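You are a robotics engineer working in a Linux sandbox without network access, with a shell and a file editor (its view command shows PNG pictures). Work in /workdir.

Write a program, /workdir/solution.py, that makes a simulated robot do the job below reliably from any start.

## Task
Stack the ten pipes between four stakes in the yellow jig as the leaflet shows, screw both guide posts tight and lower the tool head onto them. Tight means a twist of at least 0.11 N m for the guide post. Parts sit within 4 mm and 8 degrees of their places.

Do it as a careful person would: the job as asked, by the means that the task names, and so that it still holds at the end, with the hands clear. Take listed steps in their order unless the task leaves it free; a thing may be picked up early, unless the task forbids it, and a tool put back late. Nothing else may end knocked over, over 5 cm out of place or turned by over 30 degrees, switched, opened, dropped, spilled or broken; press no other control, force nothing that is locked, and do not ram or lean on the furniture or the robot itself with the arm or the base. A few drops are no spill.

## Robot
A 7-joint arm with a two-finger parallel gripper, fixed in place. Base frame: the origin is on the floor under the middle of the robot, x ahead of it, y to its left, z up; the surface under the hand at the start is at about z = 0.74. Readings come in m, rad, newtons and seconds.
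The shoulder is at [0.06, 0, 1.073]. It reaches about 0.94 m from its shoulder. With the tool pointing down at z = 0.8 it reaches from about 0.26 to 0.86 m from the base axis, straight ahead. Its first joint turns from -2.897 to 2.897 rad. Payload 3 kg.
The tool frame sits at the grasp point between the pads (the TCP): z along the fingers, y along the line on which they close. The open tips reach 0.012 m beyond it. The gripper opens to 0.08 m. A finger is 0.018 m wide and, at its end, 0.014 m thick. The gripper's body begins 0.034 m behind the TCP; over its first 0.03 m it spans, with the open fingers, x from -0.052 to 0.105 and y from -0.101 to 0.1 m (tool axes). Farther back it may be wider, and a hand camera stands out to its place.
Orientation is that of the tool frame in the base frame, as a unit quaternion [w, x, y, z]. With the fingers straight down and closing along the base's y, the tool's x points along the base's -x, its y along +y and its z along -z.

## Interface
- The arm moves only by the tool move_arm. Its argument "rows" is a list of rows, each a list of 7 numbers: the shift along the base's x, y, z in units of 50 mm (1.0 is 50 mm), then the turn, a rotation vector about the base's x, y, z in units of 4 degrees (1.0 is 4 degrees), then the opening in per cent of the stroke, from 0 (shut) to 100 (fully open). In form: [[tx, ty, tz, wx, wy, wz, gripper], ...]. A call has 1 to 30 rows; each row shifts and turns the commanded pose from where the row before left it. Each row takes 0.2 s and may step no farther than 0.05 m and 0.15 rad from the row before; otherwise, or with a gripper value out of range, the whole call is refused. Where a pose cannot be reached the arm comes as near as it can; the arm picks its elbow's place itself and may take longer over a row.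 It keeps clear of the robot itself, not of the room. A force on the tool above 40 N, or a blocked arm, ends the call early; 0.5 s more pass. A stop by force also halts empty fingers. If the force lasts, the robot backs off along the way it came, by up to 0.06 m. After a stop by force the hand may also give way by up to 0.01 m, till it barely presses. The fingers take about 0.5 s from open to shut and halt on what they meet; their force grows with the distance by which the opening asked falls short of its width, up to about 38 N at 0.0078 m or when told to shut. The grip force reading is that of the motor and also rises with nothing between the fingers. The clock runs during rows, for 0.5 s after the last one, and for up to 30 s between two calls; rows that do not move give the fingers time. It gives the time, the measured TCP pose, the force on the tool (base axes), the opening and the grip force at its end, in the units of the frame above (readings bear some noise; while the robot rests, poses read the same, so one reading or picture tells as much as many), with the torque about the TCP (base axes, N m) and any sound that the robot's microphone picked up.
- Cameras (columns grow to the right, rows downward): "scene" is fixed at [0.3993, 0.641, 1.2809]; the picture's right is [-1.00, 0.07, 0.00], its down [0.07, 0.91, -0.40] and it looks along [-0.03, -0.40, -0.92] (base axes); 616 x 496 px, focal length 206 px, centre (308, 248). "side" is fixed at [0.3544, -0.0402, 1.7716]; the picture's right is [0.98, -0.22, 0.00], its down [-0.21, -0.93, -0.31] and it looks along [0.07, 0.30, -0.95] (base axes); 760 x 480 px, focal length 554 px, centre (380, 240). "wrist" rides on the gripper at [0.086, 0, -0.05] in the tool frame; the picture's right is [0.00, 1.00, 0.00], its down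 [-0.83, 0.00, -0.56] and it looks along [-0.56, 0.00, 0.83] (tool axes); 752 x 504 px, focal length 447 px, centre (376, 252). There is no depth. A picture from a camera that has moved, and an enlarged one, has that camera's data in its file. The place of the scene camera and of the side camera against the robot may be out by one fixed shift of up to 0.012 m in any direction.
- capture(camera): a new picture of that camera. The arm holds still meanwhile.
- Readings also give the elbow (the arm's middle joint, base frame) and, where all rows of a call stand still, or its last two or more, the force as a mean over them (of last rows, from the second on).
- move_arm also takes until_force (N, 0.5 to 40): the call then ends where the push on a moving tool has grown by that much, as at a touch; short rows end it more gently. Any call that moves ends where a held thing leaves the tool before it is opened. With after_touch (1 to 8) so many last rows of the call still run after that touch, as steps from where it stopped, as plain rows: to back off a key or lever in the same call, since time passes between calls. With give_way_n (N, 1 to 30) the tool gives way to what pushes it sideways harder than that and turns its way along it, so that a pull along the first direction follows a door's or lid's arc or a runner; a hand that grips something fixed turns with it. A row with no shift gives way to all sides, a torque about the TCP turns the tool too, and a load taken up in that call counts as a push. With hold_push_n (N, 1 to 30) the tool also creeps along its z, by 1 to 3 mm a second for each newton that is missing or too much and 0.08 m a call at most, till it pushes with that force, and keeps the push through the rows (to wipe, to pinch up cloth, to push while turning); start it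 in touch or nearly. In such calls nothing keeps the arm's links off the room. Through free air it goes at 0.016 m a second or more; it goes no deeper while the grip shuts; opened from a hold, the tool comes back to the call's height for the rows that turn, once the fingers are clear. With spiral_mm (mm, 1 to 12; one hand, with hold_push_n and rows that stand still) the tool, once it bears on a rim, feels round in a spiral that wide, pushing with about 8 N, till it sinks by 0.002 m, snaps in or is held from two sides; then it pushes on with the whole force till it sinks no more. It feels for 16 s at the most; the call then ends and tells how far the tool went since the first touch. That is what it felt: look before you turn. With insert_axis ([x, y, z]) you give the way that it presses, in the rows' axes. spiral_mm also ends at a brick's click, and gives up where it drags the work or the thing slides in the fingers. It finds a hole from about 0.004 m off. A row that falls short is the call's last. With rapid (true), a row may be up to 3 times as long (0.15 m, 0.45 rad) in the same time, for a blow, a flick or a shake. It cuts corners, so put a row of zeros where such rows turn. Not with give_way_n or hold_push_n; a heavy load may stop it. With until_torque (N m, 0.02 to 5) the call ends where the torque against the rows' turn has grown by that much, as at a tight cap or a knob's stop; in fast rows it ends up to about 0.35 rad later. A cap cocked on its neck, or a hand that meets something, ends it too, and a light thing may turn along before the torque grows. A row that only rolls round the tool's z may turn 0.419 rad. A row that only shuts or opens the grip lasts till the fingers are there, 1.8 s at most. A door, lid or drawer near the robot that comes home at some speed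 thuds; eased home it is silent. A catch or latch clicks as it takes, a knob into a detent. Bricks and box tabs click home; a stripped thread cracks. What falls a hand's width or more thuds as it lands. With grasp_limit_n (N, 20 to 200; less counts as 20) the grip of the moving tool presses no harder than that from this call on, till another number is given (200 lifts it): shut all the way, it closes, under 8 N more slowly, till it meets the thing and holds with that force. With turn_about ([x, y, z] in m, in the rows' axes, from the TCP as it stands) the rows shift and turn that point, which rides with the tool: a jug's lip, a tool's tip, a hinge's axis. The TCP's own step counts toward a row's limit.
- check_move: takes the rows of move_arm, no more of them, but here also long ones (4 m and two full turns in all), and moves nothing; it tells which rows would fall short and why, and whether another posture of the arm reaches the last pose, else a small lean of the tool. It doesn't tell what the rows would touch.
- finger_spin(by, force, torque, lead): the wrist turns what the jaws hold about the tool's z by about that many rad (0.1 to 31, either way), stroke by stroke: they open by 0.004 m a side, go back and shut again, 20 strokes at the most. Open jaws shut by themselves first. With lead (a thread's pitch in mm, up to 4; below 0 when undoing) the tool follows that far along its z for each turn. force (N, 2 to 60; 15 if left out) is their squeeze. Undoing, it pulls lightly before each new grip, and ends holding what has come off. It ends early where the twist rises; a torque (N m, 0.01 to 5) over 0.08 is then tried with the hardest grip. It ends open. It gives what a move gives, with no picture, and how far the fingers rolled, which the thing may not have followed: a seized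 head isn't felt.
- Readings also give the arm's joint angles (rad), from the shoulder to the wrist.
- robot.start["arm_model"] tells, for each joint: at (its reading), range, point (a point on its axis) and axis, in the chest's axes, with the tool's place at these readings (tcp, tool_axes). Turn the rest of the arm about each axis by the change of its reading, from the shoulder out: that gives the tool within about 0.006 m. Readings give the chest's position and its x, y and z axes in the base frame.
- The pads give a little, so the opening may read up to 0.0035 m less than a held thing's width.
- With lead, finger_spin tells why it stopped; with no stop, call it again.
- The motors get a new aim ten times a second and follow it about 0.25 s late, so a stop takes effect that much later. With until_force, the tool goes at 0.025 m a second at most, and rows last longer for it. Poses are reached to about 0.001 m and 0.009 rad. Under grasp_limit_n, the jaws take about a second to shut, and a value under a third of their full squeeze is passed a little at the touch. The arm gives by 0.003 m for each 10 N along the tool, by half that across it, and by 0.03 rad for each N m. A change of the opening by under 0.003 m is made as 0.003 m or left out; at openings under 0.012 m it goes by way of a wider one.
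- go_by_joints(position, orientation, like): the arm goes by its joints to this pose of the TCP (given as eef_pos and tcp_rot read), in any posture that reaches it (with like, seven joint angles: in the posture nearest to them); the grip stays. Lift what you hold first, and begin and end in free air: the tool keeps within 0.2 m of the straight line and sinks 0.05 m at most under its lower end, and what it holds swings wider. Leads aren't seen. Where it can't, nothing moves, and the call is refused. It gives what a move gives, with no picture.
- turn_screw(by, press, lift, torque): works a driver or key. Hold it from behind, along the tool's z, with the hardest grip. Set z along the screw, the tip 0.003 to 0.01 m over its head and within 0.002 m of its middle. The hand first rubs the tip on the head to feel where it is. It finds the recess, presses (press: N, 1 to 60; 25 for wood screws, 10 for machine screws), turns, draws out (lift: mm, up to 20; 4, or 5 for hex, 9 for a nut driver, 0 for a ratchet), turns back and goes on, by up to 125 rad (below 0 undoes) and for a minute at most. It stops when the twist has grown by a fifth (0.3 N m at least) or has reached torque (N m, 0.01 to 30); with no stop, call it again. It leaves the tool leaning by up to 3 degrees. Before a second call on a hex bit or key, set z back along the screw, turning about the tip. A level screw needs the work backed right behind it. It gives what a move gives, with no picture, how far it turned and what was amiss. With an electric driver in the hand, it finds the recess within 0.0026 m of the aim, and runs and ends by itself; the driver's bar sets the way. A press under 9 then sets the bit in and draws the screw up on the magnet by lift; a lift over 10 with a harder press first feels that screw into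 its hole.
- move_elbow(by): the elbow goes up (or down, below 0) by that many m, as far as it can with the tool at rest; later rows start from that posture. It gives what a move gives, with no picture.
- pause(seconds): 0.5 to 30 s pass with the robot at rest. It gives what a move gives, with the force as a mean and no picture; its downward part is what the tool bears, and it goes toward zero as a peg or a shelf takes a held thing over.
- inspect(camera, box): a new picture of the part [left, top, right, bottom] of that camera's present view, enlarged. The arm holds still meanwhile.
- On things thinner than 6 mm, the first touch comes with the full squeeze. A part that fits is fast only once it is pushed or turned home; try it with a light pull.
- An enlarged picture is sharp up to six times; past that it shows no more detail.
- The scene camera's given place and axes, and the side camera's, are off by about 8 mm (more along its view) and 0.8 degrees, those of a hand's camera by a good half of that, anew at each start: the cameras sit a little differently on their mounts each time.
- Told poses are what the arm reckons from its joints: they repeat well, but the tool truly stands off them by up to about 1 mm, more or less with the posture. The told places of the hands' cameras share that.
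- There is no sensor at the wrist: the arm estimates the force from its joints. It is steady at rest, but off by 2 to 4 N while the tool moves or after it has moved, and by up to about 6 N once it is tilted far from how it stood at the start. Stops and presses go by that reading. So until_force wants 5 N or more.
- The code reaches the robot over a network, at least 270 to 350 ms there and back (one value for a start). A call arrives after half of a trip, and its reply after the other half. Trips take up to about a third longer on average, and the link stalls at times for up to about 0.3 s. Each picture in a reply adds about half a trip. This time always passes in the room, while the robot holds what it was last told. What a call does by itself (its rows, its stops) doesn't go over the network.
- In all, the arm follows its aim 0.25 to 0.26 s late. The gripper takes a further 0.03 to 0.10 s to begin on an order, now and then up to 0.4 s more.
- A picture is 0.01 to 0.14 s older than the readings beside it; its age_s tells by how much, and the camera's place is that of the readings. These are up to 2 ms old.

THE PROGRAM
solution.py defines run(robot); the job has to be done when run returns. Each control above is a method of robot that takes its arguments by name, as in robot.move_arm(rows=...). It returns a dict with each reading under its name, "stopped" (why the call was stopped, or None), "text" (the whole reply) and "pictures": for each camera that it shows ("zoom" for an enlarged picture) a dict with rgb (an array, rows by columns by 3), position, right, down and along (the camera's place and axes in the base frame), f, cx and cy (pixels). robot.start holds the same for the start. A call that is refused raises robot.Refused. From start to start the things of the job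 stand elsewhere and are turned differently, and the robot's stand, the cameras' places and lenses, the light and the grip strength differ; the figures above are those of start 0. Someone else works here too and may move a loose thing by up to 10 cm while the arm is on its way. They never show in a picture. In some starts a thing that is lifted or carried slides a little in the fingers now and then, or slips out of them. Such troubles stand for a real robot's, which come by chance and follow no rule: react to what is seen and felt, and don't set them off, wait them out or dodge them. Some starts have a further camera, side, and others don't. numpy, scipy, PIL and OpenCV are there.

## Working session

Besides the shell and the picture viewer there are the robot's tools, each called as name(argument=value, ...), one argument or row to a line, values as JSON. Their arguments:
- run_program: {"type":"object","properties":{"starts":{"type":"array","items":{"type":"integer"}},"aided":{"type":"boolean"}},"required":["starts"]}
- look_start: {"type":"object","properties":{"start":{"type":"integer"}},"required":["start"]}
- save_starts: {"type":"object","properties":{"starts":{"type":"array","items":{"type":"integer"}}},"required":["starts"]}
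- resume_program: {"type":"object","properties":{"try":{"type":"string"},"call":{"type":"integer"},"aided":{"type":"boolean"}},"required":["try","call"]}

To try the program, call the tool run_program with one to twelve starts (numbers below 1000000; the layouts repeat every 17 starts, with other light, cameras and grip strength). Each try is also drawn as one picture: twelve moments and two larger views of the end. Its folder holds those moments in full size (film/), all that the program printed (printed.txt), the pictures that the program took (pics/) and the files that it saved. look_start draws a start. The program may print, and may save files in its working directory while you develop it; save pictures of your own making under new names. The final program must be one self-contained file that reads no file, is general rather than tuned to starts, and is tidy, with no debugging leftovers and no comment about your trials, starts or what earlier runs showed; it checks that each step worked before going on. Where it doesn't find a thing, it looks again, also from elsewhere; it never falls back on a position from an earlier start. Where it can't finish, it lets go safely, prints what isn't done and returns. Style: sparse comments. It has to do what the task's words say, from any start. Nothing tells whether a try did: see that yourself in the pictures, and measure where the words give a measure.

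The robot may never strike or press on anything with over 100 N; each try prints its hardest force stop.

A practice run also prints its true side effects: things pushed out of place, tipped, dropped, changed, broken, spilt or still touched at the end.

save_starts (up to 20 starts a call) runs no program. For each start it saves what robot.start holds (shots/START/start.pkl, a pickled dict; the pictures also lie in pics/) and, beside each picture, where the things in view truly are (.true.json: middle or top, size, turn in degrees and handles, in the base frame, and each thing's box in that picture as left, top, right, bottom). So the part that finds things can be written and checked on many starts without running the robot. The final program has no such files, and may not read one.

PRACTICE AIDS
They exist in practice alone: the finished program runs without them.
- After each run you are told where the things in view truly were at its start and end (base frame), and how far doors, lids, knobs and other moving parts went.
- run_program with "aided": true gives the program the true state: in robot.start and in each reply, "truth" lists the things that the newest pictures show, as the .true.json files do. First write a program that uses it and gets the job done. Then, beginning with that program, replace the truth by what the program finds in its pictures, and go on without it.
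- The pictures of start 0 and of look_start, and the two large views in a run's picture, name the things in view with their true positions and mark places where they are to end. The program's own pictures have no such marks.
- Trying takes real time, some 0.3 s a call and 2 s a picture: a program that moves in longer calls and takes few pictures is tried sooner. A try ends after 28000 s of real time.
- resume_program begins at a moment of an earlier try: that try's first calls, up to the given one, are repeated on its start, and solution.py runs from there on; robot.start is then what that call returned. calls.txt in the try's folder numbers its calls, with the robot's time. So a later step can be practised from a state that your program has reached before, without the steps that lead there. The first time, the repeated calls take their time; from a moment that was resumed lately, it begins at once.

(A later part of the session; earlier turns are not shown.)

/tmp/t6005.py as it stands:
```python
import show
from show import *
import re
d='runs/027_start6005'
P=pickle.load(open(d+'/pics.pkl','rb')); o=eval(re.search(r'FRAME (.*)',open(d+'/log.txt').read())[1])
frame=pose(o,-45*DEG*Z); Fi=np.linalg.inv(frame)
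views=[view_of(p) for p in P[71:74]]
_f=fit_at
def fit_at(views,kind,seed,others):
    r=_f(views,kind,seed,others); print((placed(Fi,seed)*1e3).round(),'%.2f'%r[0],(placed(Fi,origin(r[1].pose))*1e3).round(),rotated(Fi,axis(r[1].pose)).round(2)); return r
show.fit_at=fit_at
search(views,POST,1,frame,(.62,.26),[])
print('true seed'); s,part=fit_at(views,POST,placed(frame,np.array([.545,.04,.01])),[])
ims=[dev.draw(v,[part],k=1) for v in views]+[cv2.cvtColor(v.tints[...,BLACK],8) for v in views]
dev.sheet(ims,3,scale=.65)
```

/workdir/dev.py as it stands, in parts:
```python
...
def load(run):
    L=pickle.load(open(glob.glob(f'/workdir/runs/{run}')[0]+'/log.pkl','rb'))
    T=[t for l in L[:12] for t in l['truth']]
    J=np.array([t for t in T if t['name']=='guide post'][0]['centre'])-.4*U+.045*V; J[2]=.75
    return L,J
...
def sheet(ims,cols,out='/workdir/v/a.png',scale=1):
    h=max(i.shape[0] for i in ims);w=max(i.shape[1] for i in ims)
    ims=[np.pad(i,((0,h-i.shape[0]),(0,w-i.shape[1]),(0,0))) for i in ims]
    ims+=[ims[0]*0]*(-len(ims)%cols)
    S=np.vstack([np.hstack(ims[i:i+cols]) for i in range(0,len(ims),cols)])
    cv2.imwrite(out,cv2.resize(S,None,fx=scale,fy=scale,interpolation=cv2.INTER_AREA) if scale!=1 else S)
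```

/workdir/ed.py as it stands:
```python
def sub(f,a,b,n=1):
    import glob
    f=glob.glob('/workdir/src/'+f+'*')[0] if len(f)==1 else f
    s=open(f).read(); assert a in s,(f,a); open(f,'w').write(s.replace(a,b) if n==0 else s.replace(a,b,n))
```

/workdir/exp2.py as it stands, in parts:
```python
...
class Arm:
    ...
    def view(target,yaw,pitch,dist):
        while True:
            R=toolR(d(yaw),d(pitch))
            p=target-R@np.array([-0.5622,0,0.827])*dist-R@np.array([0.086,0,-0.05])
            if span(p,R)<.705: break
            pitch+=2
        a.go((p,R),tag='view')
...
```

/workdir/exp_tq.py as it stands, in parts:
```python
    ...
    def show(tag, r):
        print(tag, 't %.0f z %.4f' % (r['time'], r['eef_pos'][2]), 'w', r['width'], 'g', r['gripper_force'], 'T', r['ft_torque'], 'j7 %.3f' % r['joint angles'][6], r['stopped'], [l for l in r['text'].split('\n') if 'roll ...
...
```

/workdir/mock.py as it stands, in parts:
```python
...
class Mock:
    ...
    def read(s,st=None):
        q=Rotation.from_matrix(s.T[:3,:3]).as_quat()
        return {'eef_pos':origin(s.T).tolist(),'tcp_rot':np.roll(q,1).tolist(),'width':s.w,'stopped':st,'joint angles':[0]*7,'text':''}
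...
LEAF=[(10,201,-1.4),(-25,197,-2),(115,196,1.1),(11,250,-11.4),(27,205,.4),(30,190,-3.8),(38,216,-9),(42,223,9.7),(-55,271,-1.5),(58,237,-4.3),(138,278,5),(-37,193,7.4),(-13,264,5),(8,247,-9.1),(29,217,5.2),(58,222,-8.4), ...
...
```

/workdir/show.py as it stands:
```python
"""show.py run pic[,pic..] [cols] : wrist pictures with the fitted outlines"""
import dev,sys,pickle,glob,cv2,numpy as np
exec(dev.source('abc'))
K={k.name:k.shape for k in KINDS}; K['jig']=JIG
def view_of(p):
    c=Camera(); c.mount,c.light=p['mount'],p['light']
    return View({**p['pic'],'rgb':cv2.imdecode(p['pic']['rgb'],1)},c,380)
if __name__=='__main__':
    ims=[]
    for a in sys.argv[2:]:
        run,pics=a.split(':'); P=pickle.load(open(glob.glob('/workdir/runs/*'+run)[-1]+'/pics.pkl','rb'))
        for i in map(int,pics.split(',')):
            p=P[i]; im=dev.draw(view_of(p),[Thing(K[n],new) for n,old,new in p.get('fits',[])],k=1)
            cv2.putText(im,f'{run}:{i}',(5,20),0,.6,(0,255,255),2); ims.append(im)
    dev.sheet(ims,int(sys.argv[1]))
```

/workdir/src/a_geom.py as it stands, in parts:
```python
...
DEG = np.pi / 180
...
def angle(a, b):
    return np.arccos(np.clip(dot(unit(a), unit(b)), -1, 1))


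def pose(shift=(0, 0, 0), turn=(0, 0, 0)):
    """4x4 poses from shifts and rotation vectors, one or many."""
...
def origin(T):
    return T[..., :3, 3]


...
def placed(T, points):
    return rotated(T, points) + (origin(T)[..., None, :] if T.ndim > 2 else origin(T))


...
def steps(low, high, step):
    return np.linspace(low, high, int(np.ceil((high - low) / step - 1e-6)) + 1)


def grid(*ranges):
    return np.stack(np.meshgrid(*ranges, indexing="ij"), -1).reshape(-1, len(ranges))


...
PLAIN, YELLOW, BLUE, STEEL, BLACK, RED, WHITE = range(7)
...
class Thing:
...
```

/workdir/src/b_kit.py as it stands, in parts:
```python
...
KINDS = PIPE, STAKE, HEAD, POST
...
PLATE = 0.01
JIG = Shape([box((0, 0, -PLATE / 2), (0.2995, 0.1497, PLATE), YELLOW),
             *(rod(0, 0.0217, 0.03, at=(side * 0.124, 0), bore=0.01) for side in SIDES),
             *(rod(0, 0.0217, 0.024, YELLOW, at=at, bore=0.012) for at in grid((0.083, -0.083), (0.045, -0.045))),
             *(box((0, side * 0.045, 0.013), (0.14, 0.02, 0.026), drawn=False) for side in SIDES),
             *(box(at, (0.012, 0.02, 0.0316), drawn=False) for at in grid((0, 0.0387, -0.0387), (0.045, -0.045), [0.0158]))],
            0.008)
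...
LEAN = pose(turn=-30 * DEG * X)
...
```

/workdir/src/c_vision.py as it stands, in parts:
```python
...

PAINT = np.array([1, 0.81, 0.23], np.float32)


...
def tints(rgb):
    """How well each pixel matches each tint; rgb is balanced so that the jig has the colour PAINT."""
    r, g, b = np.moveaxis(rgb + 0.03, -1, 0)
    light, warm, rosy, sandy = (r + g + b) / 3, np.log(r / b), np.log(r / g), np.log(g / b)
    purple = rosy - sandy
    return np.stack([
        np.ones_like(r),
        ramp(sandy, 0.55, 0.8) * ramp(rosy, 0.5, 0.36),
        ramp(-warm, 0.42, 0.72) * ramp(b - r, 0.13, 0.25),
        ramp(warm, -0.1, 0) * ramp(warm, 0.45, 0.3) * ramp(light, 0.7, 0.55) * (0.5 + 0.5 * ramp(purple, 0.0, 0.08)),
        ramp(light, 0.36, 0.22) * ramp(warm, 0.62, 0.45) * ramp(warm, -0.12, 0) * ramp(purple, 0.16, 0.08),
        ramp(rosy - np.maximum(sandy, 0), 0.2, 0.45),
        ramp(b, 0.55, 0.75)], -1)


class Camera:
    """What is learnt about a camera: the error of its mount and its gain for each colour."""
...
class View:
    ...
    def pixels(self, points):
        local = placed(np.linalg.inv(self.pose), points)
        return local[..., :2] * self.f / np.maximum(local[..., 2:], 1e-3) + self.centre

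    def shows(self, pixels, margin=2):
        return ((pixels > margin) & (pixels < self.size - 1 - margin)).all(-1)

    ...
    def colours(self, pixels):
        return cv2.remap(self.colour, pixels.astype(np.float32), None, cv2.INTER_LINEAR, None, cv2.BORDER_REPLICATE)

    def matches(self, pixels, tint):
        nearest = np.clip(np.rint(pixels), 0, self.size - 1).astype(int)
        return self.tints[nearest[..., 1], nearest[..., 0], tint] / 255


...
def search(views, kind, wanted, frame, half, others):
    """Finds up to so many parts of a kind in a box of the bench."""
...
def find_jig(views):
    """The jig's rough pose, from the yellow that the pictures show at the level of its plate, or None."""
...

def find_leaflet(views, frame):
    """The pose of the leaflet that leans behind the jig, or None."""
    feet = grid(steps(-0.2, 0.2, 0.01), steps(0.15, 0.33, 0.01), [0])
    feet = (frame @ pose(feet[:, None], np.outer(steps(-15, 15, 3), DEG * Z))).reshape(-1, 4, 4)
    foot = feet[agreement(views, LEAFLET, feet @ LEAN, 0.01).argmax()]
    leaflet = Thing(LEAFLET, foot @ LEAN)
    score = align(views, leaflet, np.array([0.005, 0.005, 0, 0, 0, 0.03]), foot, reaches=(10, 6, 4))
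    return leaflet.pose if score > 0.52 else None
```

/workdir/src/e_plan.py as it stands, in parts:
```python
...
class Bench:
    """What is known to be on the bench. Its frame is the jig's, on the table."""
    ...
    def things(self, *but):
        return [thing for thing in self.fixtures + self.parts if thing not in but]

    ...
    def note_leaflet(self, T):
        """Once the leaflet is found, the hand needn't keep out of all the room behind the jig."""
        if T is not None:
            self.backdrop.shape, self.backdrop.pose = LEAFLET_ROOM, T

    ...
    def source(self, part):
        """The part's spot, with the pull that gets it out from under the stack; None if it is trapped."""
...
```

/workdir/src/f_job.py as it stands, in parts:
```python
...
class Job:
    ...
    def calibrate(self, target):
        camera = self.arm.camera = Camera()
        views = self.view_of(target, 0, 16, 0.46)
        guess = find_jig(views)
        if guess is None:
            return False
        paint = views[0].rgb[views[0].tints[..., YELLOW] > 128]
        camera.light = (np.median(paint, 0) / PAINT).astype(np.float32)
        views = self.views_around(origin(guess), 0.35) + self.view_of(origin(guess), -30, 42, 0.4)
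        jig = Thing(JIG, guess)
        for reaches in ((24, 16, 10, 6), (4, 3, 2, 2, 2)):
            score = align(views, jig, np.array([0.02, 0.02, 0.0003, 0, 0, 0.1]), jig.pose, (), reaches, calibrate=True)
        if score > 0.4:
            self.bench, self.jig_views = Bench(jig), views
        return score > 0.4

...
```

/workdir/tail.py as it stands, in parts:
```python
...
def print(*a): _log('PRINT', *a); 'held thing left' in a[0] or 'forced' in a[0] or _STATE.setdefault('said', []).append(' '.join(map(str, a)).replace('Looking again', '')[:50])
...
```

View /workdir/v/a.png

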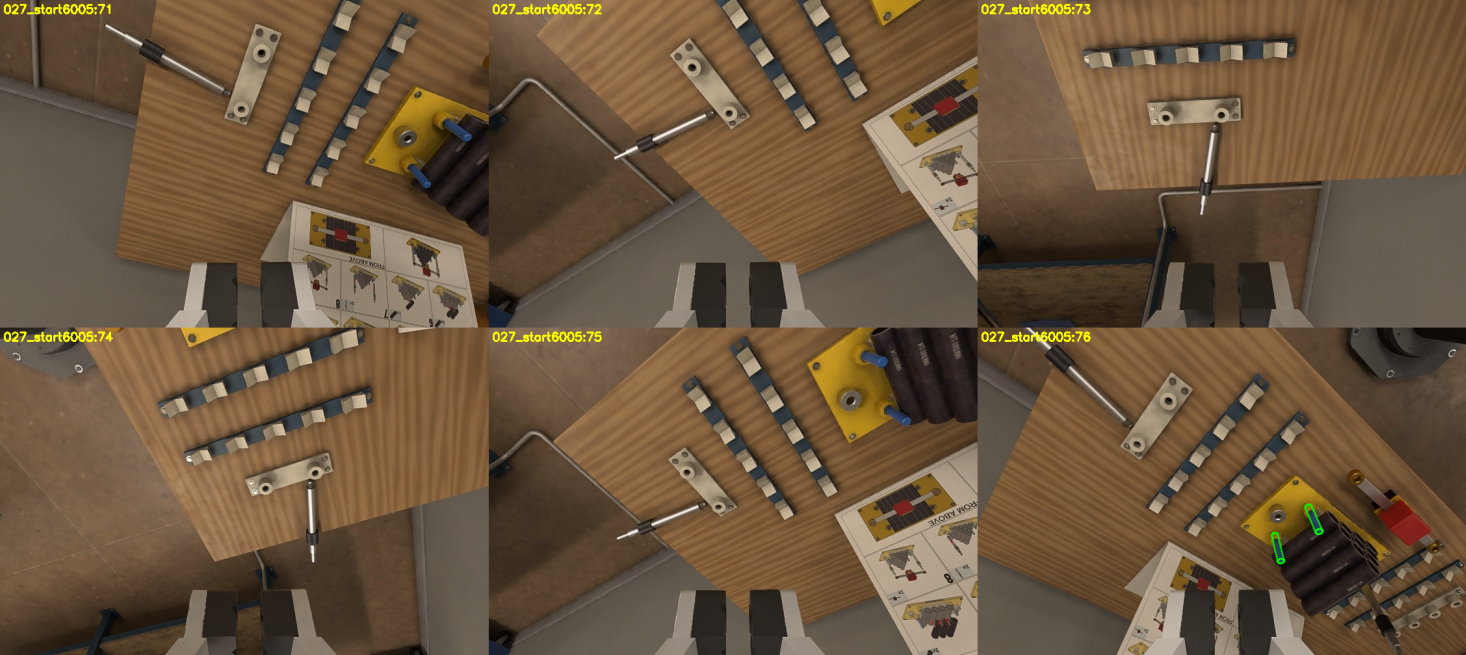

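```bash
cd /workdir && cp /tmp/t6005.py t_one.py && python t_one.py
```

```text
[ 607. -161.   94.] 0.10 [ 604. -173.   97.] [ 0.34 -0.93  0.14]
[ 619. -163.   81.] 0.08 [ 609. -162.   91.] [ 0.05 -1.    0.03]
[ 590. -158.  110.] 0.12 [ 598. -170.  115.] [ 0.1  -0.99  0.12]
[ 552. -153.  146.] 0.12 [ 556. -153.  162.] [ 0.41 -0.91  0.04]
[ 570. -156.  128.] 0.09 [ 570. -159.  134.] [ 0.49 -0.86 -0.12]
[ 580. -156.  118.] 0.09 [ 588. -171.  121.] [0.23 0.97 0.09]
[ 523. -149.  171.] 0.10 [ 533. -142.  177.] [ 0.51 -0.86 -0.07]
[ 508. -146.  187.] 0.12 [ 496. -155.  194.] [ 0.15 -0.99 -0.06]
[ 536. -150.  159.] 0.14 [ 536. -152.  172.] [ 0.31 -0.95  0.05]
[ 494. -145.  198.] 0.19 [ 490. -157.  202.] [ 0.07 -1.    0.04]
true seed
[545.  40.  10.] 0.00 [535.  14.   0.] [ 0.97 -0.24  0.02]
```

```bash
cd /workdir && cat > /tmp/e9.py <<'E'
from ed import sub
sub('c','''        score, part = fit_at(views, kind, np.average(points[near], 0, votes[near] ** 4), known)
        votes[near] = 0
''','''        seed = np.average(points[near], 0, votes[near] ** 4)
        score, part = fit_at(views, kind, seed, known)
        in_line = [angle(points - origin(view.pose), seed - origin(view.pose)) < 2 * kind.girth for view in views]
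        votes *= ~near * (1 - np.mean(in_line, 0))
''')
E
PYTHONPATH=/workdir python /tmp/e9.py; python t_one.py
```

```text
[ 607. -161.   94.] 0.10 [ 604. -173.   97.] [ 0.34 -0.93  0.14]
[ 495. -146.  197.] 0.16 [ 490. -153.  203.] [ 0.13 -0.99 -0.02]
[617. -47.  91.] 0.12 [617. -45.  91.] [ 0.94 -0.35  0.07]
[400. -46.  23.] 0.22 [412. -40.   4.] [-0.01 -1.    0.03]
[556. -84. 146.] 0.19 [563. -74.   5.] [-0.02  1.    0.04]
[401.  45.  20.] 0.25 [412.  35.  16.] [-0.98  0.18  0.01]
true seed
[545.  40.  10.] 0.00 [535.  14.   0.] [ 0.97 -0.24  0.02]
```

View /workdir/v/a.png

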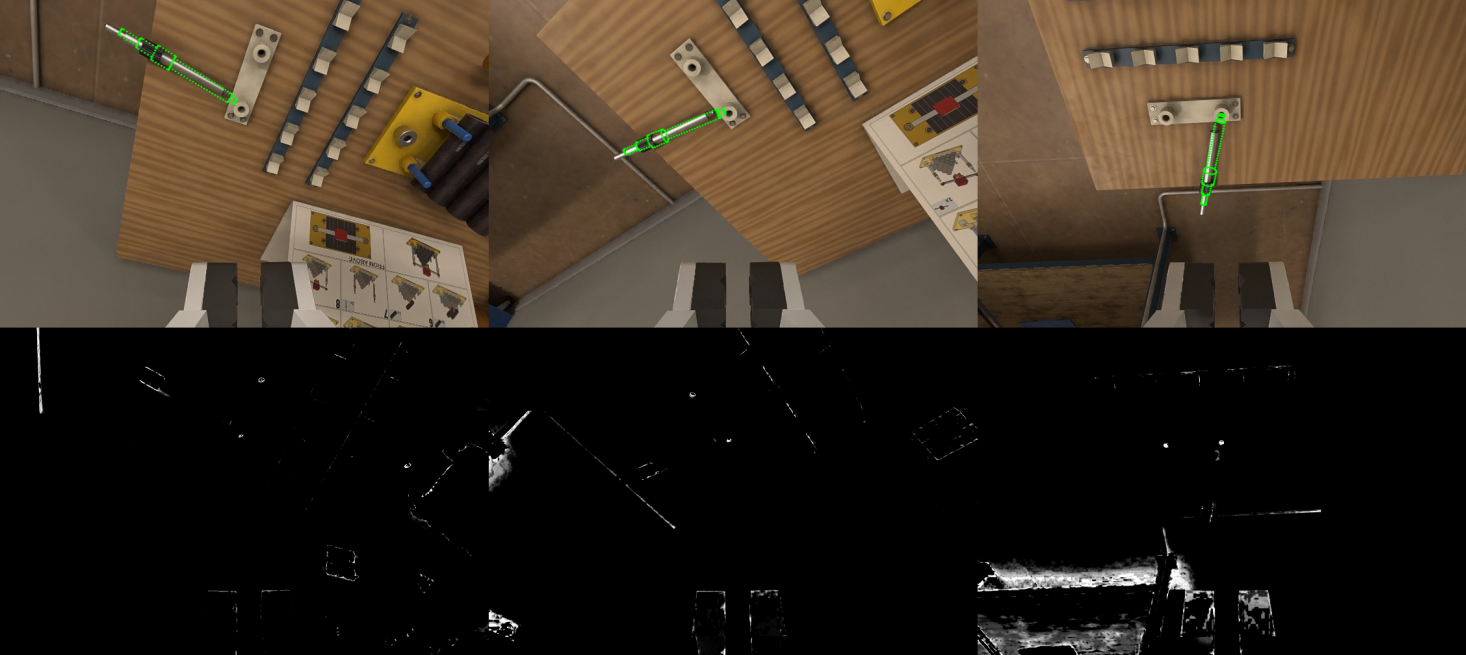

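```bash
cd /workdir && cat > t_one.py <<'E'
import show
from show import *
import re
ims=[]
def stat(tag,v,T):
    pts=placed(T,grid(steps(-.007,.007,.002),steps(-.007,.007,.002),steps(-.009,.009,.002)))
    px=v.pixels(pts)
    if not v.shows(px).all(): return
    rgb=v.colours(px[None])[0]**2-.02
    r,g,b=(rgb+.03).T; light,warm,rosy,sandy=(r+g+b)/3,np.log(r/b),np.log(r/g),np.log(g/b)
    q=lambda a:np.percentile(a,[20,50,80]).round(2)
    print(tag,'light',q(light),'warm',q(warm),'purple',q(rosy-sandy),'match %.2f'%v.matches(px,BLACK).mean())
    c=px.mean(0).astype(int); im=v.rgb[max(c[1]-30,0):c[1]+30,max(c[0]-30,0):c[0]+30,::-1]; ims.append(cv2.resize(im,(180,180),interpolation=cv2.INTER_CUBIC))
for d in sorted(glob.glob('runs/02[67]_start6*')):
    P=pickle.load(open(d+'/pics.pkl','rb')); log=open(d+'/log.txt').read(); o=eval(re.search(r'FRAME (.*)',log)[1])
    frame=pose(o,-45*DEG*Z)
    if '6005' in d:
        for i in (71,72,73): stat(d[-4:],view_of(P[i]),frame@pose((.553,.016,.008),np.pi/2*Y))
        for i in (6,7): stat(d[-4:]+' standing',view_of(P[i]),frame@pose((.4,.045,.1425)))
        continue
    m=re.search(r'search guide post 1 of 1 views (\d) pic (\d+) t \S+ (\[.*?\])',log)
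    if not m: continue
    i=int(m[2]); T=[f for f in P[i]['fits'] if f[0]=='guide post'][-1][2]
    print(m[3],'z',T[2,2].round(2))
    for k in (i-2,i): stat(d[-4:],view_of(P[k]),T)
dev.sheet(ims,8)
E
python t_one.py
```

```text
[0.45] z 1.0
6001 light [0.21 0.25 0.4 ] warm [0.14 0.26 0.4 ] purple [-0.03  0.    0.05] match 0.55
6001 light [0.17 0.22 0.35] warm [0.21 0.34 0.5 ] purple [-0.07 -0.02  0.04] match 0.50
[0.31, 0.11, 0.09, 0.16, 0.12, 0.13, 0.11, 0.12, 0.09, 0.13] z 0.97
6002 light [0.14 0.17 0.24] warm [0.14 0.32 0.54] purple [-0.02  0.05  0.17] match 0.35
6002 light [0.17 0.23 0.32] warm [0.14 0.27 0.4 ] purple [0.02 0.07 0.12] match 0.49
[0.42] z 1.0
6003 light [0.21 0.26 0.4 ] warm [0.22 0.36 0.49] purple [-0.09 -0.05 -0.01] match 0.48
6003 light [0.21 0.26 0.38] warm [0.21 0.35 0.41] purple [-0.09 -0.06 -0.01] match 0.51
[0.37] z 1.0
6004 light [0.2  0.24 0.41] warm [0.1  0.19 0.26] purple [0.01 0.05 0.09] match 0.48
6004 light [0.17 0.26 0.37] warm [0.1  0.21 0.28] purple [0.03 0.07 0.11] match 0.37
6005 light [0.24 0.33 0.42] warm [-0.12 -0.07  0.29] purple [0.12 0.19 0.22] match 0.08
6005 light [0.28 0.42 0.53] warm [-0.14 -0.08  0.25] purple [0.13 0.2  0.23] match 0.06
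6005 light [0.25 0.38 0.51] warm [-0.14 -0.01  0.2 ] purple [0.13 0.18 0.21] match 0.06
6005 standing light [0.11 0.16 0.25] warm [0.04 0.28 0.4 ] purple [0.09 0.15 0.23] match 0.23
6005 standing light [0.18 0.22 0.33] warm [0.02 0.14 0.36] purple [0.08 0.15 0.21] match 0.25
[0.23, 0.4] z 1.0
6006 light [0.17 0.21 0.35] warm [0.14 0.25 0.32] purple [-0.02  0.01  0.04] match 0.65
6006 light [0.16 0.22 0.32] warm [0.18 0.31 0.38] purple [-0.04 -0.    0.04] match 0.68
[0.32, 0.17, 0.22, 0.2, 0.16, 0.21, 0.07, 0.21, 0.12, 0.16] z 1.0
6007 light [0.2  0.24 0.38] warm [0.12 0.24 0.36] purple [-0.02  0.02  0.07] match 0.48
6007 light [0.18 0.23 0.34] warm [0.28 0.56 0.85] purple [-0.4  -0.19  0.01] match 0.32
[0.39] z 0.06
6008 light [0.24 0.28 0.34] warm [0.   0.01 0.04] purple [0.04 0.05 0.07] match 0.47
6008 light [0.32 0.41 0.48] warm [-0.01  0.    0.02] purple [0.03 0.04 0.07] match 0.16
[0.41] z 1.0
6009 light [0.2  0.25 0.39] warm [0.18 0.35 0.45] purple [-0.04  0.    0.04] match 0.53
6009 light [0.18 0.25 0.38] warm [0.19 0.33 0.41] purple [-0.06 -0.01  0.04] match 0.53
[0.36] z 0.44
6010 light [0.22 0.27 0.31] warm [0.02 0.04 0.08] purple [-0.01  0.02  0.03] match 0.65
[0.37] z 1.0
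6011 light [0.21 0.26 0.39] warm [0.11 0.19 0.27] purple [-0.03  0.01  0.05] match 0.52
6011 light [0.2  0.28 0.42] warm [0.1  0.23 0.3 ] purple [-0.02  0.01  0.06] match 0.48
[0.43] z -0.09
6012 light [0.2  0.26 0.3 ] warm [-0.01  0.01  0.05] purple [0.03 0.04 0.05] match 0.67
6012 light [0.2  0.26 0.29] warm [-0.01 -0.    0.04] purple [0.01 0.03 0.04] match 0.68
[0.44] z 1.0
6013 light [0.19 0.24 0.38] warm [0.17 0.29 0.42] purple [-0.02  0.02  0.06] match 0.55
6013 light [0.19 0.25 0.38] warm [0.17 0.29 0.37] purple [-0.05 -0.    0.06] match 0.52
```

View /workdir/v/a.png

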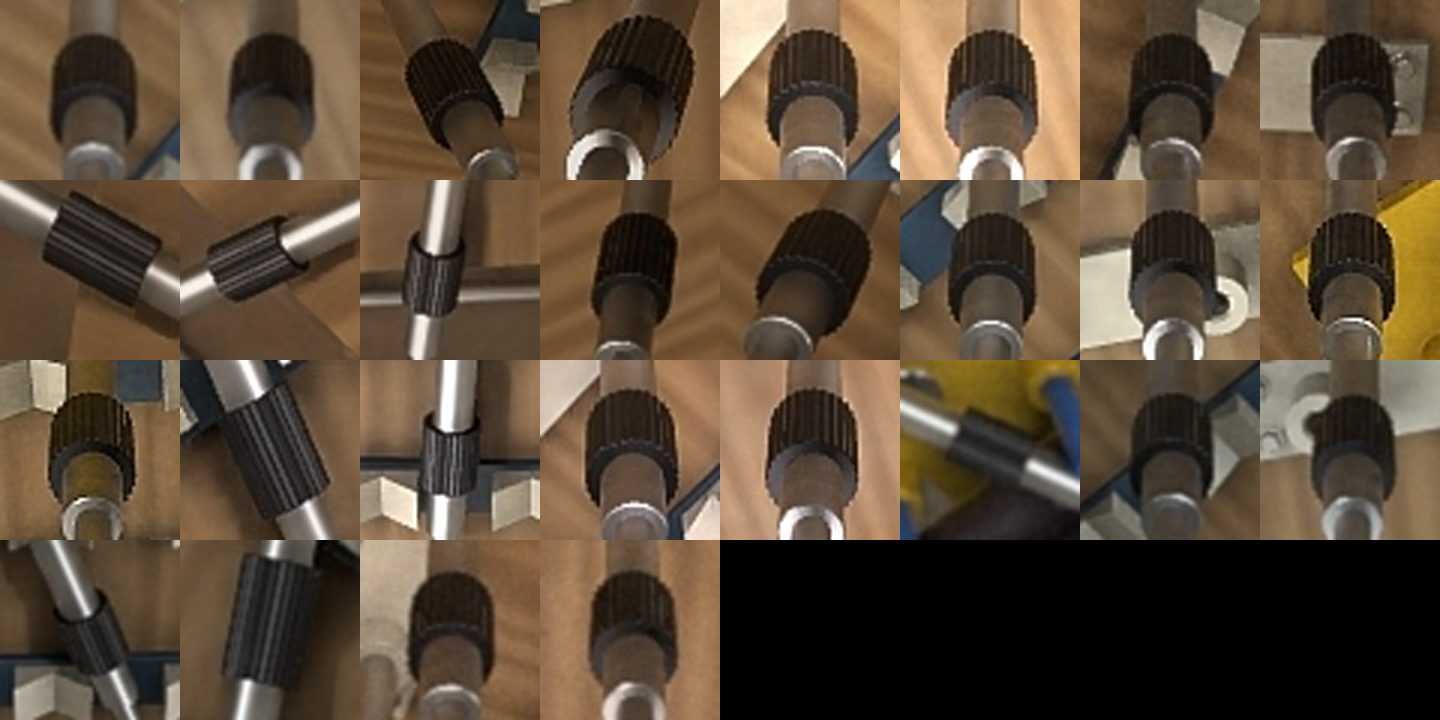

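```bash
cd /workdir && for k in "guide post" "stake" "tool head" "pipe"; do echo "== $k"; for d in runs/01[5-9]* runs/02*; do [ -f $d/log.txt ] && grep -m1 "search $k" $d/log.txt | python -c "
import sys,re
l=sys.stdin.read(); m=re.search(r'(\d+) of (\d+) views.*? t \S+ (\[.*?\])',l)
if m:
    s=sorted(eval(m[3]),reverse=True); n=int(m[2])
    if isinstance(s[0],float) and len(s)>=n: print('%.2f'%s[n-1],'$d'.split('start')[1],len(s))"; done | sort -n | head -7 | tr '\n' ';'; echo; done; grep CAL runs/027_start6005/log.txt runs/027_start6008/log.txt runs/027_start6003/log.txt | cut -c1-150
```

```text
== guide post
0.22 6005 12;0.32 329 12;0.33 6002 12;0.35 10003 2;0.35 321 2;0.35 323 3;0.35 326 2;
== stake
0.39 323 4;0.40 323 4;0.40 323 4;0.41 341 4;0.42 330 4;0.42 9006 4;0.42 9010 4;
== tool head
0.27 319 10;0.29 321 10;0.39 9008 10;0.41 6009 10;0.42 337 10;0.42 337 10;0.42 6004 10;
== pipe
0.33 323 28;0.34 323 28;0.35 323 28;0.36 334 28;0.38 329 28;0.38 334 28;0.38 6003 28;
runs/027_start6005/log.txt:  28.4 CAL True [-1.7 -2.   1.3 -5.9  2.6  3.8] [154.  145.7 113. ] [0.5122, 0.3568, 0.7401]
runs/027_start6008/log.txt:  25.4 CAL True [ 2.2 -1.6 -9.8 -6.7  9.9  5.1] [184.  181.5 178.3] [0.5122, 0.4282, 0.74]
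runs/027_start6003/log.txt:  27.8 CAL True [ 2.5 -2.1 11.1  1.6 -3.9  0.3] [243.  237.  243.5] [0.406, 0.3924, 0.74]
```

```bash
cd /workdir && cat > t_wb.py <<'E'
from show import *
import re
from mock import LEAF
rows=[]
for d in sorted(glob.glob('runs/0[12]*/pics.pkl')):
    d=d[:-9]; run=d.split('start')[1]
    try:
        P=pickle.load(open(d+'/pics.pkl','rb')); o=eval(re.search(r'FRAME (.*)',open(d+'/log.txt').read())[1]); P[10]
    except Exception: continue
    if run in [r[0] for r in rows]: continue
    frame=pose(o,-45*DEG*Z); P[2]['mount']=P[10]['mount']; P[2]['light']=P[10]['light']; v=view_of(P[2])
    # rails on the jig (pale), table wood, leaflet
    def med(pts,v=v):
        px=v.pixels(pts); px=px[v.shows(px)].astype(int); c=v.rgb[px[:,1],px[:,0]].astype(float); return np.median(c,0) if len(c) else np.ones(3)
    rail=med(placed(frame,grid(steps(-.06,.06,.004),(.045,),[.036])))
    P[4]['mount']=P[10]['mount']; P[4]['light']=P[10]['light']; v4=view_of(P[4]); u,w,yaw=LEAF[int(run)%17]
    leaf=med(placed(frame@pose((u/1e3,w/1e3,0),yaw*DEG*Z)@LEAN,grid(steps(-.2,.2,.01),[0],steps(.003,.1,.01))),v4)
    f=lambda c:(lambda r,g,b:((r+g+b)/3,np.log(r/b),np.log(r*b/g/g)))(*(c/P[10]['light']+.03))
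    rows.append((run,P[10]['light'].round(),np.round(f(rail),2),np.round(f(leaf),2),leaf))
rows.sort(key=lambda r:r[3][2])
for r in rows[:5]+rows[len(rows)//2-2:len(rows)//2+2]+rows[-8:]: print(*r)
print(len(rows),np.std([r[3] for r in rows],0),np.std([r[2] for r in rows],0))
E
python t_wb.py
```

```text
6003 [243. 237. 243.] [ 0.84  0.21 -0.09] [ 1.06  0.07 -0.11] [254. 253. 236.]
303 [244. 247. 265.] [ 0.81  0.22 -0.1 ] [ 0.99  0.16 -0.07] [251. 243. 232.]
1002 [209. 206. 209.] [ 0.8   0.19 -0.07] [ 0.97  0.17 -0.06] [211. 197. 177.]
1003 [194. 202. 222.] [ 0.9   0.23 -0.12] [ 1.07  0.18 -0.06] [218.5 215.  208. ]
2008 [233. 222. 213.] [ 0.86  0.21 -0.07] [ 1.1   0.06 -0.06] [253. 242. 218.]
9006 [169. 175. 174.] [ 0.85  0.15 -0.04] [1.05 0.1  0.  ] [180.5 178.  168. ]
333 [177. 179. 174.] [ 0.74  0.14 -0.04] [ 1.07  0.08 -0.  ] [192. 186. 173.]
340 [188. 185. 174.] [ 0.81  0.17 -0.05] [ 1.08  0.09 -0.  ] [207.5 195.  174.5]
10002 [204. 198. 187.] [ 0.93  0.16 -0.06] [ 1.08  0.1  -0.  ] [225. 208. 187.]
328 [191. 185. 165.] [ 0.9   0.11 -0.  ] [1.19 0.05 0.06] [230. 211. 189.]
338 [181. 170. 148.] [0.87 0.09 0.02] [1.12 0.02 0.06] [201.  181.  160.5]
4012 [169. 163. 135.] [ 0.86  0.09 -0.01] [1.11 0.02 0.07] [186. 172. 146.]
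341 [178. 170. 143.] [0.89 0.07 0.01] [1.   0.02 0.07] [177. 162. 140.]
326 [178. 173. 152.] [ 0.77  0.11 -0.01] [0.97 0.05 0.08] [174. 158. 141.]
6004 [155. 149. 130.] [ 0.92  0.11 -0.03] [1.2  0.02 0.08] [185. 170. 153.]
6002 [155. 144. 113.] [0.9  0.03 0.05] [ 1.07 -0.05  0.13] [161. 144. 124.]
6005 [154. 146. 113.] [0.9  0.04 0.07] [ 1.15 -0.06  0.15] [172. 155. 134.]
86 [0.0847 0.0424 0.0421] [0.0639 0.0394 0.0363]
```

```bash
cd /workdir && cat > /tmp/e10.py <<'E'
from ed import sub
sub('c','PAINT = np.array([1, 0.81, 0.23], np.float32)\n','PAINT, RAIL = np.array([1, 0.81]), np.array([0.89, 0.85, 0.77])\n')
sub('c','rgb is balanced so that the jig has the colour PAINT.','rgb is balanced on the jig.')
sub('c','''def find_leaflet(''','''def balance(view, jig):
    """The camera's gains: for red and green from the jig's paint, for blue from the pale rails on it."""
    red, green = np.median(view.rgb[view.tints[..., YELLOW] > 128], 0)[:2] / PAINT
    pixels = view.pixels(placed(jig, grid(steps(-0.06, 0.06, 0.003), steps(-0.06, 0.06, 0.003), [0.026])))
    column, row = pixels[view.shows(pixels)].astype(int).T
    middle = view.rgb[row, column] / RAIL
    rail = np.median(middle[middle[:, 2] >= np.percentile(middle[:, 2], 75)], 0)
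    return np.array([red, green, green * rail[2] / rail[1]], np.float32)


def find_leaflet(''')
sub('f','''        paint = views[0].rgb[views[0].tints[..., YELLOW] > 128]
        camera.light = (np.median(paint, 0) / PAINT).astype(np.float32)
''','''        camera.light = balance(views[0], guess)
''')
E
PYTHONPATH=/workdir python /tmp/e10.py; sed -i 's/    frame=pose(o,-45\*DEG\*Z); P\[2\]/    c=Camera(); P[0]["mount"],P[0]["light"]=c.mount,c.light; v0=view_of(P[0]); P[10]["light"]=balance(v0,find_jig([v0]))\n&/' t_wb.py; python t_wb.py
```

```text
6003 [242. 236. 226.] [ 0.86  0.14 -0.03] [ 1.09  0.01 -0.05] [254. 253. 236.]
2008 [233. 221. 203.] [ 0.88  0.16 -0.03] [ 1.12  0.01 -0.03] [253. 242. 218.]
9002 [219. 216. 200.] [ 0.96  0.16 -0.04] [ 1.16  0.05 -0.03] [253. 247. 220.]
314 [175. 170. 170.] [ 0.69  0.2  -0.08] [ 1.11  0.1  -0.02] [198. 185. 174.]
313 [202. 206. 199.] [ 0.85  0.14 -0.04] [ 1.03  0.1  -0.01] [213.  207.5 189.5]
311 [221. 217. 206.] [ 0.8   0.16 -0.06] [0.97 0.08 0.01] [217.5 204.  186. ]
318 [160. 160. 156.] [ 0.93  0.13 -0.04] [1.3  0.08 0.01] [212.  202.5 190. ]
1003 [194. 202. 206.] [ 0.92  0.16 -0.05] [1.1  0.11 0.01] [218.5 215.  208. ]
2006 [179. 181. 175.] [ 0.94  0.14 -0.03] [1.13 0.08 0.01] [206.5 199.  185.5]
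328 [191. 184. 170.] [ 0.9   0.14 -0.04] [1.18 0.08 0.02] [230. 211. 189.]
9008 [169. 177. 172.] [ 0.82  0.16 -0.05] [1.06 0.09 0.02] [182. 180. 169.]
6001 [170. 172. 168.] [ 0.8   0.14 -0.01] [1.04 0.11 0.02] [182. 172. 161.]
6007 [188. 185. 168.] [ 0.79  0.15 -0.02] [0.95 0.07 0.02] [180. 169. 149.]
323 [253. 265. 246.] [0.78 0.21 0.02] [0.99 0.06 0.03] [253.  253.  230.5]
6012 [174. 177. 170.] [ 0.81  0.17 -0.05] [1.04 0.08 0.03] [185. 177. 166.]
335 [162. 161. 151.] [ 0.85  0.13 -0.04] [1.19 0.05 0.04] [193. 184. 171.]
6002 [154. 144. 126.] [ 0.88  0.14 -0.05] [1.04 0.06 0.04] [161. 144. 124.]
86 [0.0832 0.0194 0.0129] [0.0635 0.0148 0.0166]
```

```bash
cd /workdir && sed -i 's/0.89, 0.85, 0.77\]/0.89, 0.85, 0.765]/' src/c_vision.py && cat > t_all.py <<'E'
import show
from show import *
import re,time
exec(dev.source('e').replace('\n','\n'),show.__dict__)
_f=fit_at; S=[]
def fit_at(*a):
    r=_f(*a); S.append(r[0]); return r
show.fit_at=fit_at
runs={}
for d in sorted(glob.glob('runs/0[12]*/pics.pkl')): runs[d[:-9].split('start')[1]]=d[:-9]
names=list(runs)[int(sys.argv[1])::2] if len(sys.argv)==2 else sys.argv[2:]
for run in names:
    d=runs[run]
    try:
        P=pickle.load(open(d+'/pics.pkl','rb')); o=eval(re.search(r'FRAME (.*)',open(d+'/log.txt').read())[1]); P[10]
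    except Exception: continue
    c=Camera(); P[0]["mount"],P[0]["light"]=c.mount,c.light; v0=view_of(P[0]); light=balance(v0,find_jig([v0]))
    for p in P[:11]: p['mount'],p['light']=P[10]['mount'],light
    views=[view_of(p) for p in P[1:11]]
    b=show.Bench(Thing(JIG,pose(np.array(o)+PLATE*Z,-45*DEG*Z))); out=[]; L=find_leaflet(views,b.frame); b.note_leaflet(L)
    for kind in KINDS:
        S.clear(); found=search(views,kind,kind.count,b.frame,(.62,.26),b.things()); b.parts+=found; s=sorted(S,reverse=True)+[0]*11
        out.append('%s %d %.2f %.2f %2d'%(kind.name[-4:],len(found),s[kind.count-1],s[kind.count],len(S)))
    print('%5s'%run,' | '.join(out),'' if L is not None else 'NOLEAF',flush=True)
E
export OMP_NUM_THREADS=1 OPENBLAS_NUM_THREADS=1; (python t_all.py 0 > /tmp/a.txt 2>&1 & python t_all.py 1 > /tmp/b.txt 2>&1; wait); cat /tmp/a.txt /tmp/b.txt > /tmp/all1.txt; wc -l /tmp/all1.txt; for c in 4 10 16 22; do sort -n -k$c /tmp/all1.txt | head -4; echo; done; grep NOLEAF /tmp/all1.txt
```

```text
Still running in the background as job /tmp/bash_jobs.1000/59023388a846 (pid 10665).
```

```bash
cat /tmp/bash_jobs.1000/59023388a846/stdout /tmp/bash_jobs.1000/59023388a846/stderr; grep -E "^ *(6005|6002|6003)" /tmp/all1.txt
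```

```text
86 /tmp/all1.txt
 6002 pipe 10 0.33 0.28 28 | take 4 0.53 0.00  4 | head 1 0.43 0.21  9 | post 2 0.33 0.29 12 
 6004 pipe 9 0.33 0.33 28 | take 4 0.37 0.00  4 | head 1 0.42 0.17  8 | post 2 0.38 0.00  2 
 6005 pipe 10 0.34 0.26 28 | take 4 0.53 0.00  4 | head 1 0.44 0.00  1 | post 2 0.34 0.18 12 
  316 pipe 10 0.35 0.20 28 | take 4 0.38 0.00  4 | head 1 0.45 0.00  1 | post 2 0.35 0.19 12 

  307 pipe 10 0.39 0.00 10 | take 3 0.30 0.30  6 | head 1 0.48 0.00  1 | post 2 0.39 0.00  2 
  341 pipe 10 0.38 0.26 28 | take 3 0.31 0.31  6 | head 1 0.44 0.00  1 | post 2 0.37 0.00  2 
  314 pipe 10 0.38 0.00 10 | take 4 0.35 0.00  4 | head 0 0.24 0.20  7 | post 2 0.37 0.00  2 
  301 pipe 10 0.43 0.00 10 | take 4 0.36 0.00  4 | head 1 0.47 0.00  1 | post 2 0.38 0.00  2 

  314 pipe 10 0.38 0.00 10 | take 4 0.35 0.00  4 | head 0 0.24 0.20  7 | post 2 0.37 0.00  2 
  317 pipe 10 0.38 0.29 28 | take 4 0.38 0.00  4 | head 0 0.26 0.20  8 | post 2 0.37 0.00  2 
  319 pipe 10 0.38 0.00 10 | take 4 0.41 0.00  4 | head 0 0.26 0.18  6 | post 1 0.23 0.18 12 
 4012 pipe 10 0.37 0.26 28 | take 4 0.51 0.00  4 | head 0 0.27 0.21  8 | post 2 0.36 0.00  2 

  334 pipe 10 0.39 0.00 10 | take 4 0.48 0.00  4 | head 1 0.47 0.00  1 | post 1 0.18 0.15 12 
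 9004 pipe 10 0.38 0.00 10 | take 4 0.42 0.00  4 | head 1 0.46 0.00  1 | post 1 0.19 0.17 12 
 6011 pipe 10 0.42 0.00 10 | take 4 0.47 0.00  4 | head 1 0.47 0.00  1 | post 1 0.21 0.14 12 
 6012 pipe 10 0.43 0.00 10 | take 4 0.56 0.00  4 | head 1 0.47 0.00  1 | post 1 0.21 0.19 12 

 6002 pipe 10 0.33 0.28 28 | take 4 0.53 0.00  4 | head 1 0.43 0.21  9 | post 2 0.33 0.29 12 
 6003 pipe 10 0.40 0.23 11 | take 4 0.45 0.00  4 | head 1 0.43 0.17 10 | post 2 0.37 0.00  2 
 6005 pipe 10 0.34 0.26 28 | take 4 0.53 0.00  4 | head 1 0.44 0.00  1 | post 2 0.34 0.18 12 
```

```bash
cd /workdir && python - <<'E'
s=open('t_all.py').read()
s=s.replace("_f=fit_at;","import os; VAR=os.environ.get('VAR','')\nif 'A' in VAR: exec(dev.source('c').replace('(1 - np.mean(in_line, 0))','1'),show.__dict__); search=show.search; fit_at=show.fit_at\n_f=fit_at;")
s=s.replace("    for p in P[:11]:","    if 'B' in VAR: light=P[10]['light']\n    for p in P[:11]:")
open('t_all.py','w').write(s)
E
export OMP_NUM_THREADS=1 OPENBLAS_NUM_THREADS=1; L="307 341 314 317 319 4012 334 9004 6011 6012 6004"; (VAR=A python t_all.py 0 $L > /tmp/a.txt 2>&1 & VAR=AB python t_all.py 0 $L > /tmp/b.txt 2>&1; wait); cat /tmp/a.txt; echo; cat /tmp/b.txt
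```

```text
  307 pipe 10 0.39 0.00 10 | take 3 0.30 0.30 16 | head 1 0.48 0.00  1 | post 2 0.39 0.00  2 
  341 pipe 10 0.38 0.26 28 | take 3 0.32 0.32 16 | head 1 0.44 0.00  1 | post 2 0.37 0.00  2 
  314 pipe 10 0.38 0.00 10 | take 4 0.35 0.00  4 | head 1 0.42 0.24 10 | post 2 0.37 0.00  2 
  317 pipe 10 0.38 0.30 28 | take 4 0.38 0.00  4 | head 1 0.43 0.26 10 | post 2 0.37 0.00  2 
  319 pipe 10 0.38 0.00 10 | take 4 0.41 0.00  4 | head 1 0.44 0.26  4 | post 2 0.39 0.23  4 
 4012 pipe 10 0.37 0.29 28 | take 4 0.51 0.00  4 | head 1 0.43 0.27  2 | post 2 0.36 0.00  2 
  334 pipe 10 0.39 0.00 10 | take 4 0.48 0.00  4 | head 1 0.47 0.00  1 | post 2 0.35 0.18  5 
 9004 pipe 10 0.38 0.00 10 | take 4 0.42 0.00  4 | head 1 0.46 0.00  1 | post 2 0.36 0.19  3 
 6011 pipe 10 0.42 0.00 10 | take 4 0.47 0.00  4 | head 1 0.47 0.00  1 | post 2 0.36 0.21  3 
 6012 pipe 10 0.43 0.00 10 | take 4 0.56 0.00  4 | head 1 0.47 0.00  1 | post 2 0.34 0.21 12 
 6004 pipe 10 0.34 0.33 28 | take 4 0.37 0.00  4 | head 1 0.42 0.18 10 | post 2 0.38 0.00  2 

  307 pipe 10 0.43 0.00 10 | take 3 0.32 0.32 16 | head 1 0.49 0.00  1 | post 2 0.40 0.00  2 
  341 pipe 10 0.45 0.17 11 | take 4 0.36 0.00  4 | head 1 0.44 0.00  1 | post 2 0.37 0.00  2 
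  314 pipe 10 0.39 0.00 10 | take 4 0.35 0.00  4 | head 1 0.42 0.23 10 | post 2 0.37 0.00  2 
  317 pipe 10 0.35 0.22 28 | take 4 0.37 0.00  4 | head 1 0.43 0.25 10 | post 2 0.37 0.00  2 
  319 pipe 10 0.44 0.00 10 | take 4 0.45 0.00  4 | head 1 0.44 0.26  4 | post 2 0.38 0.25  3 
 4012 pipe 10 0.41 0.26 12 | take 4 0.55 0.00  4 | head 1 0.43 0.00  1 | post 2 0.36 0.00  2 
  334 pipe 10 0.36 0.26 28 | take 4 0.45 0.00  4 | head 1 0.46 0.00  1 | post 2 0.35 0.00  2 
 9004 pipe 10 0.36 0.27 28 | take 4 0.41 0.00  4 | head 1 0.45 0.00  1 | post 2 0.36 0.00  2 
 6011 pipe 10 0.42 0.00 10 | take 4 0.48 0.00  4 | head 1 0.47 0.00  1 | post 2 0.37 0.21  4 
 6012 pipe 10 0.42 0.00 10 | take 4 0.56 0.00  4 | head 1 0.47 0.00  1 | post 2 0.34 0.21 12 
 6004 pipe 10 0.38 0.00 10 | take 4 0.45 0.00  4 | head 1 0.42 0.19 10 | post 2 0.37 0.10  4 
```

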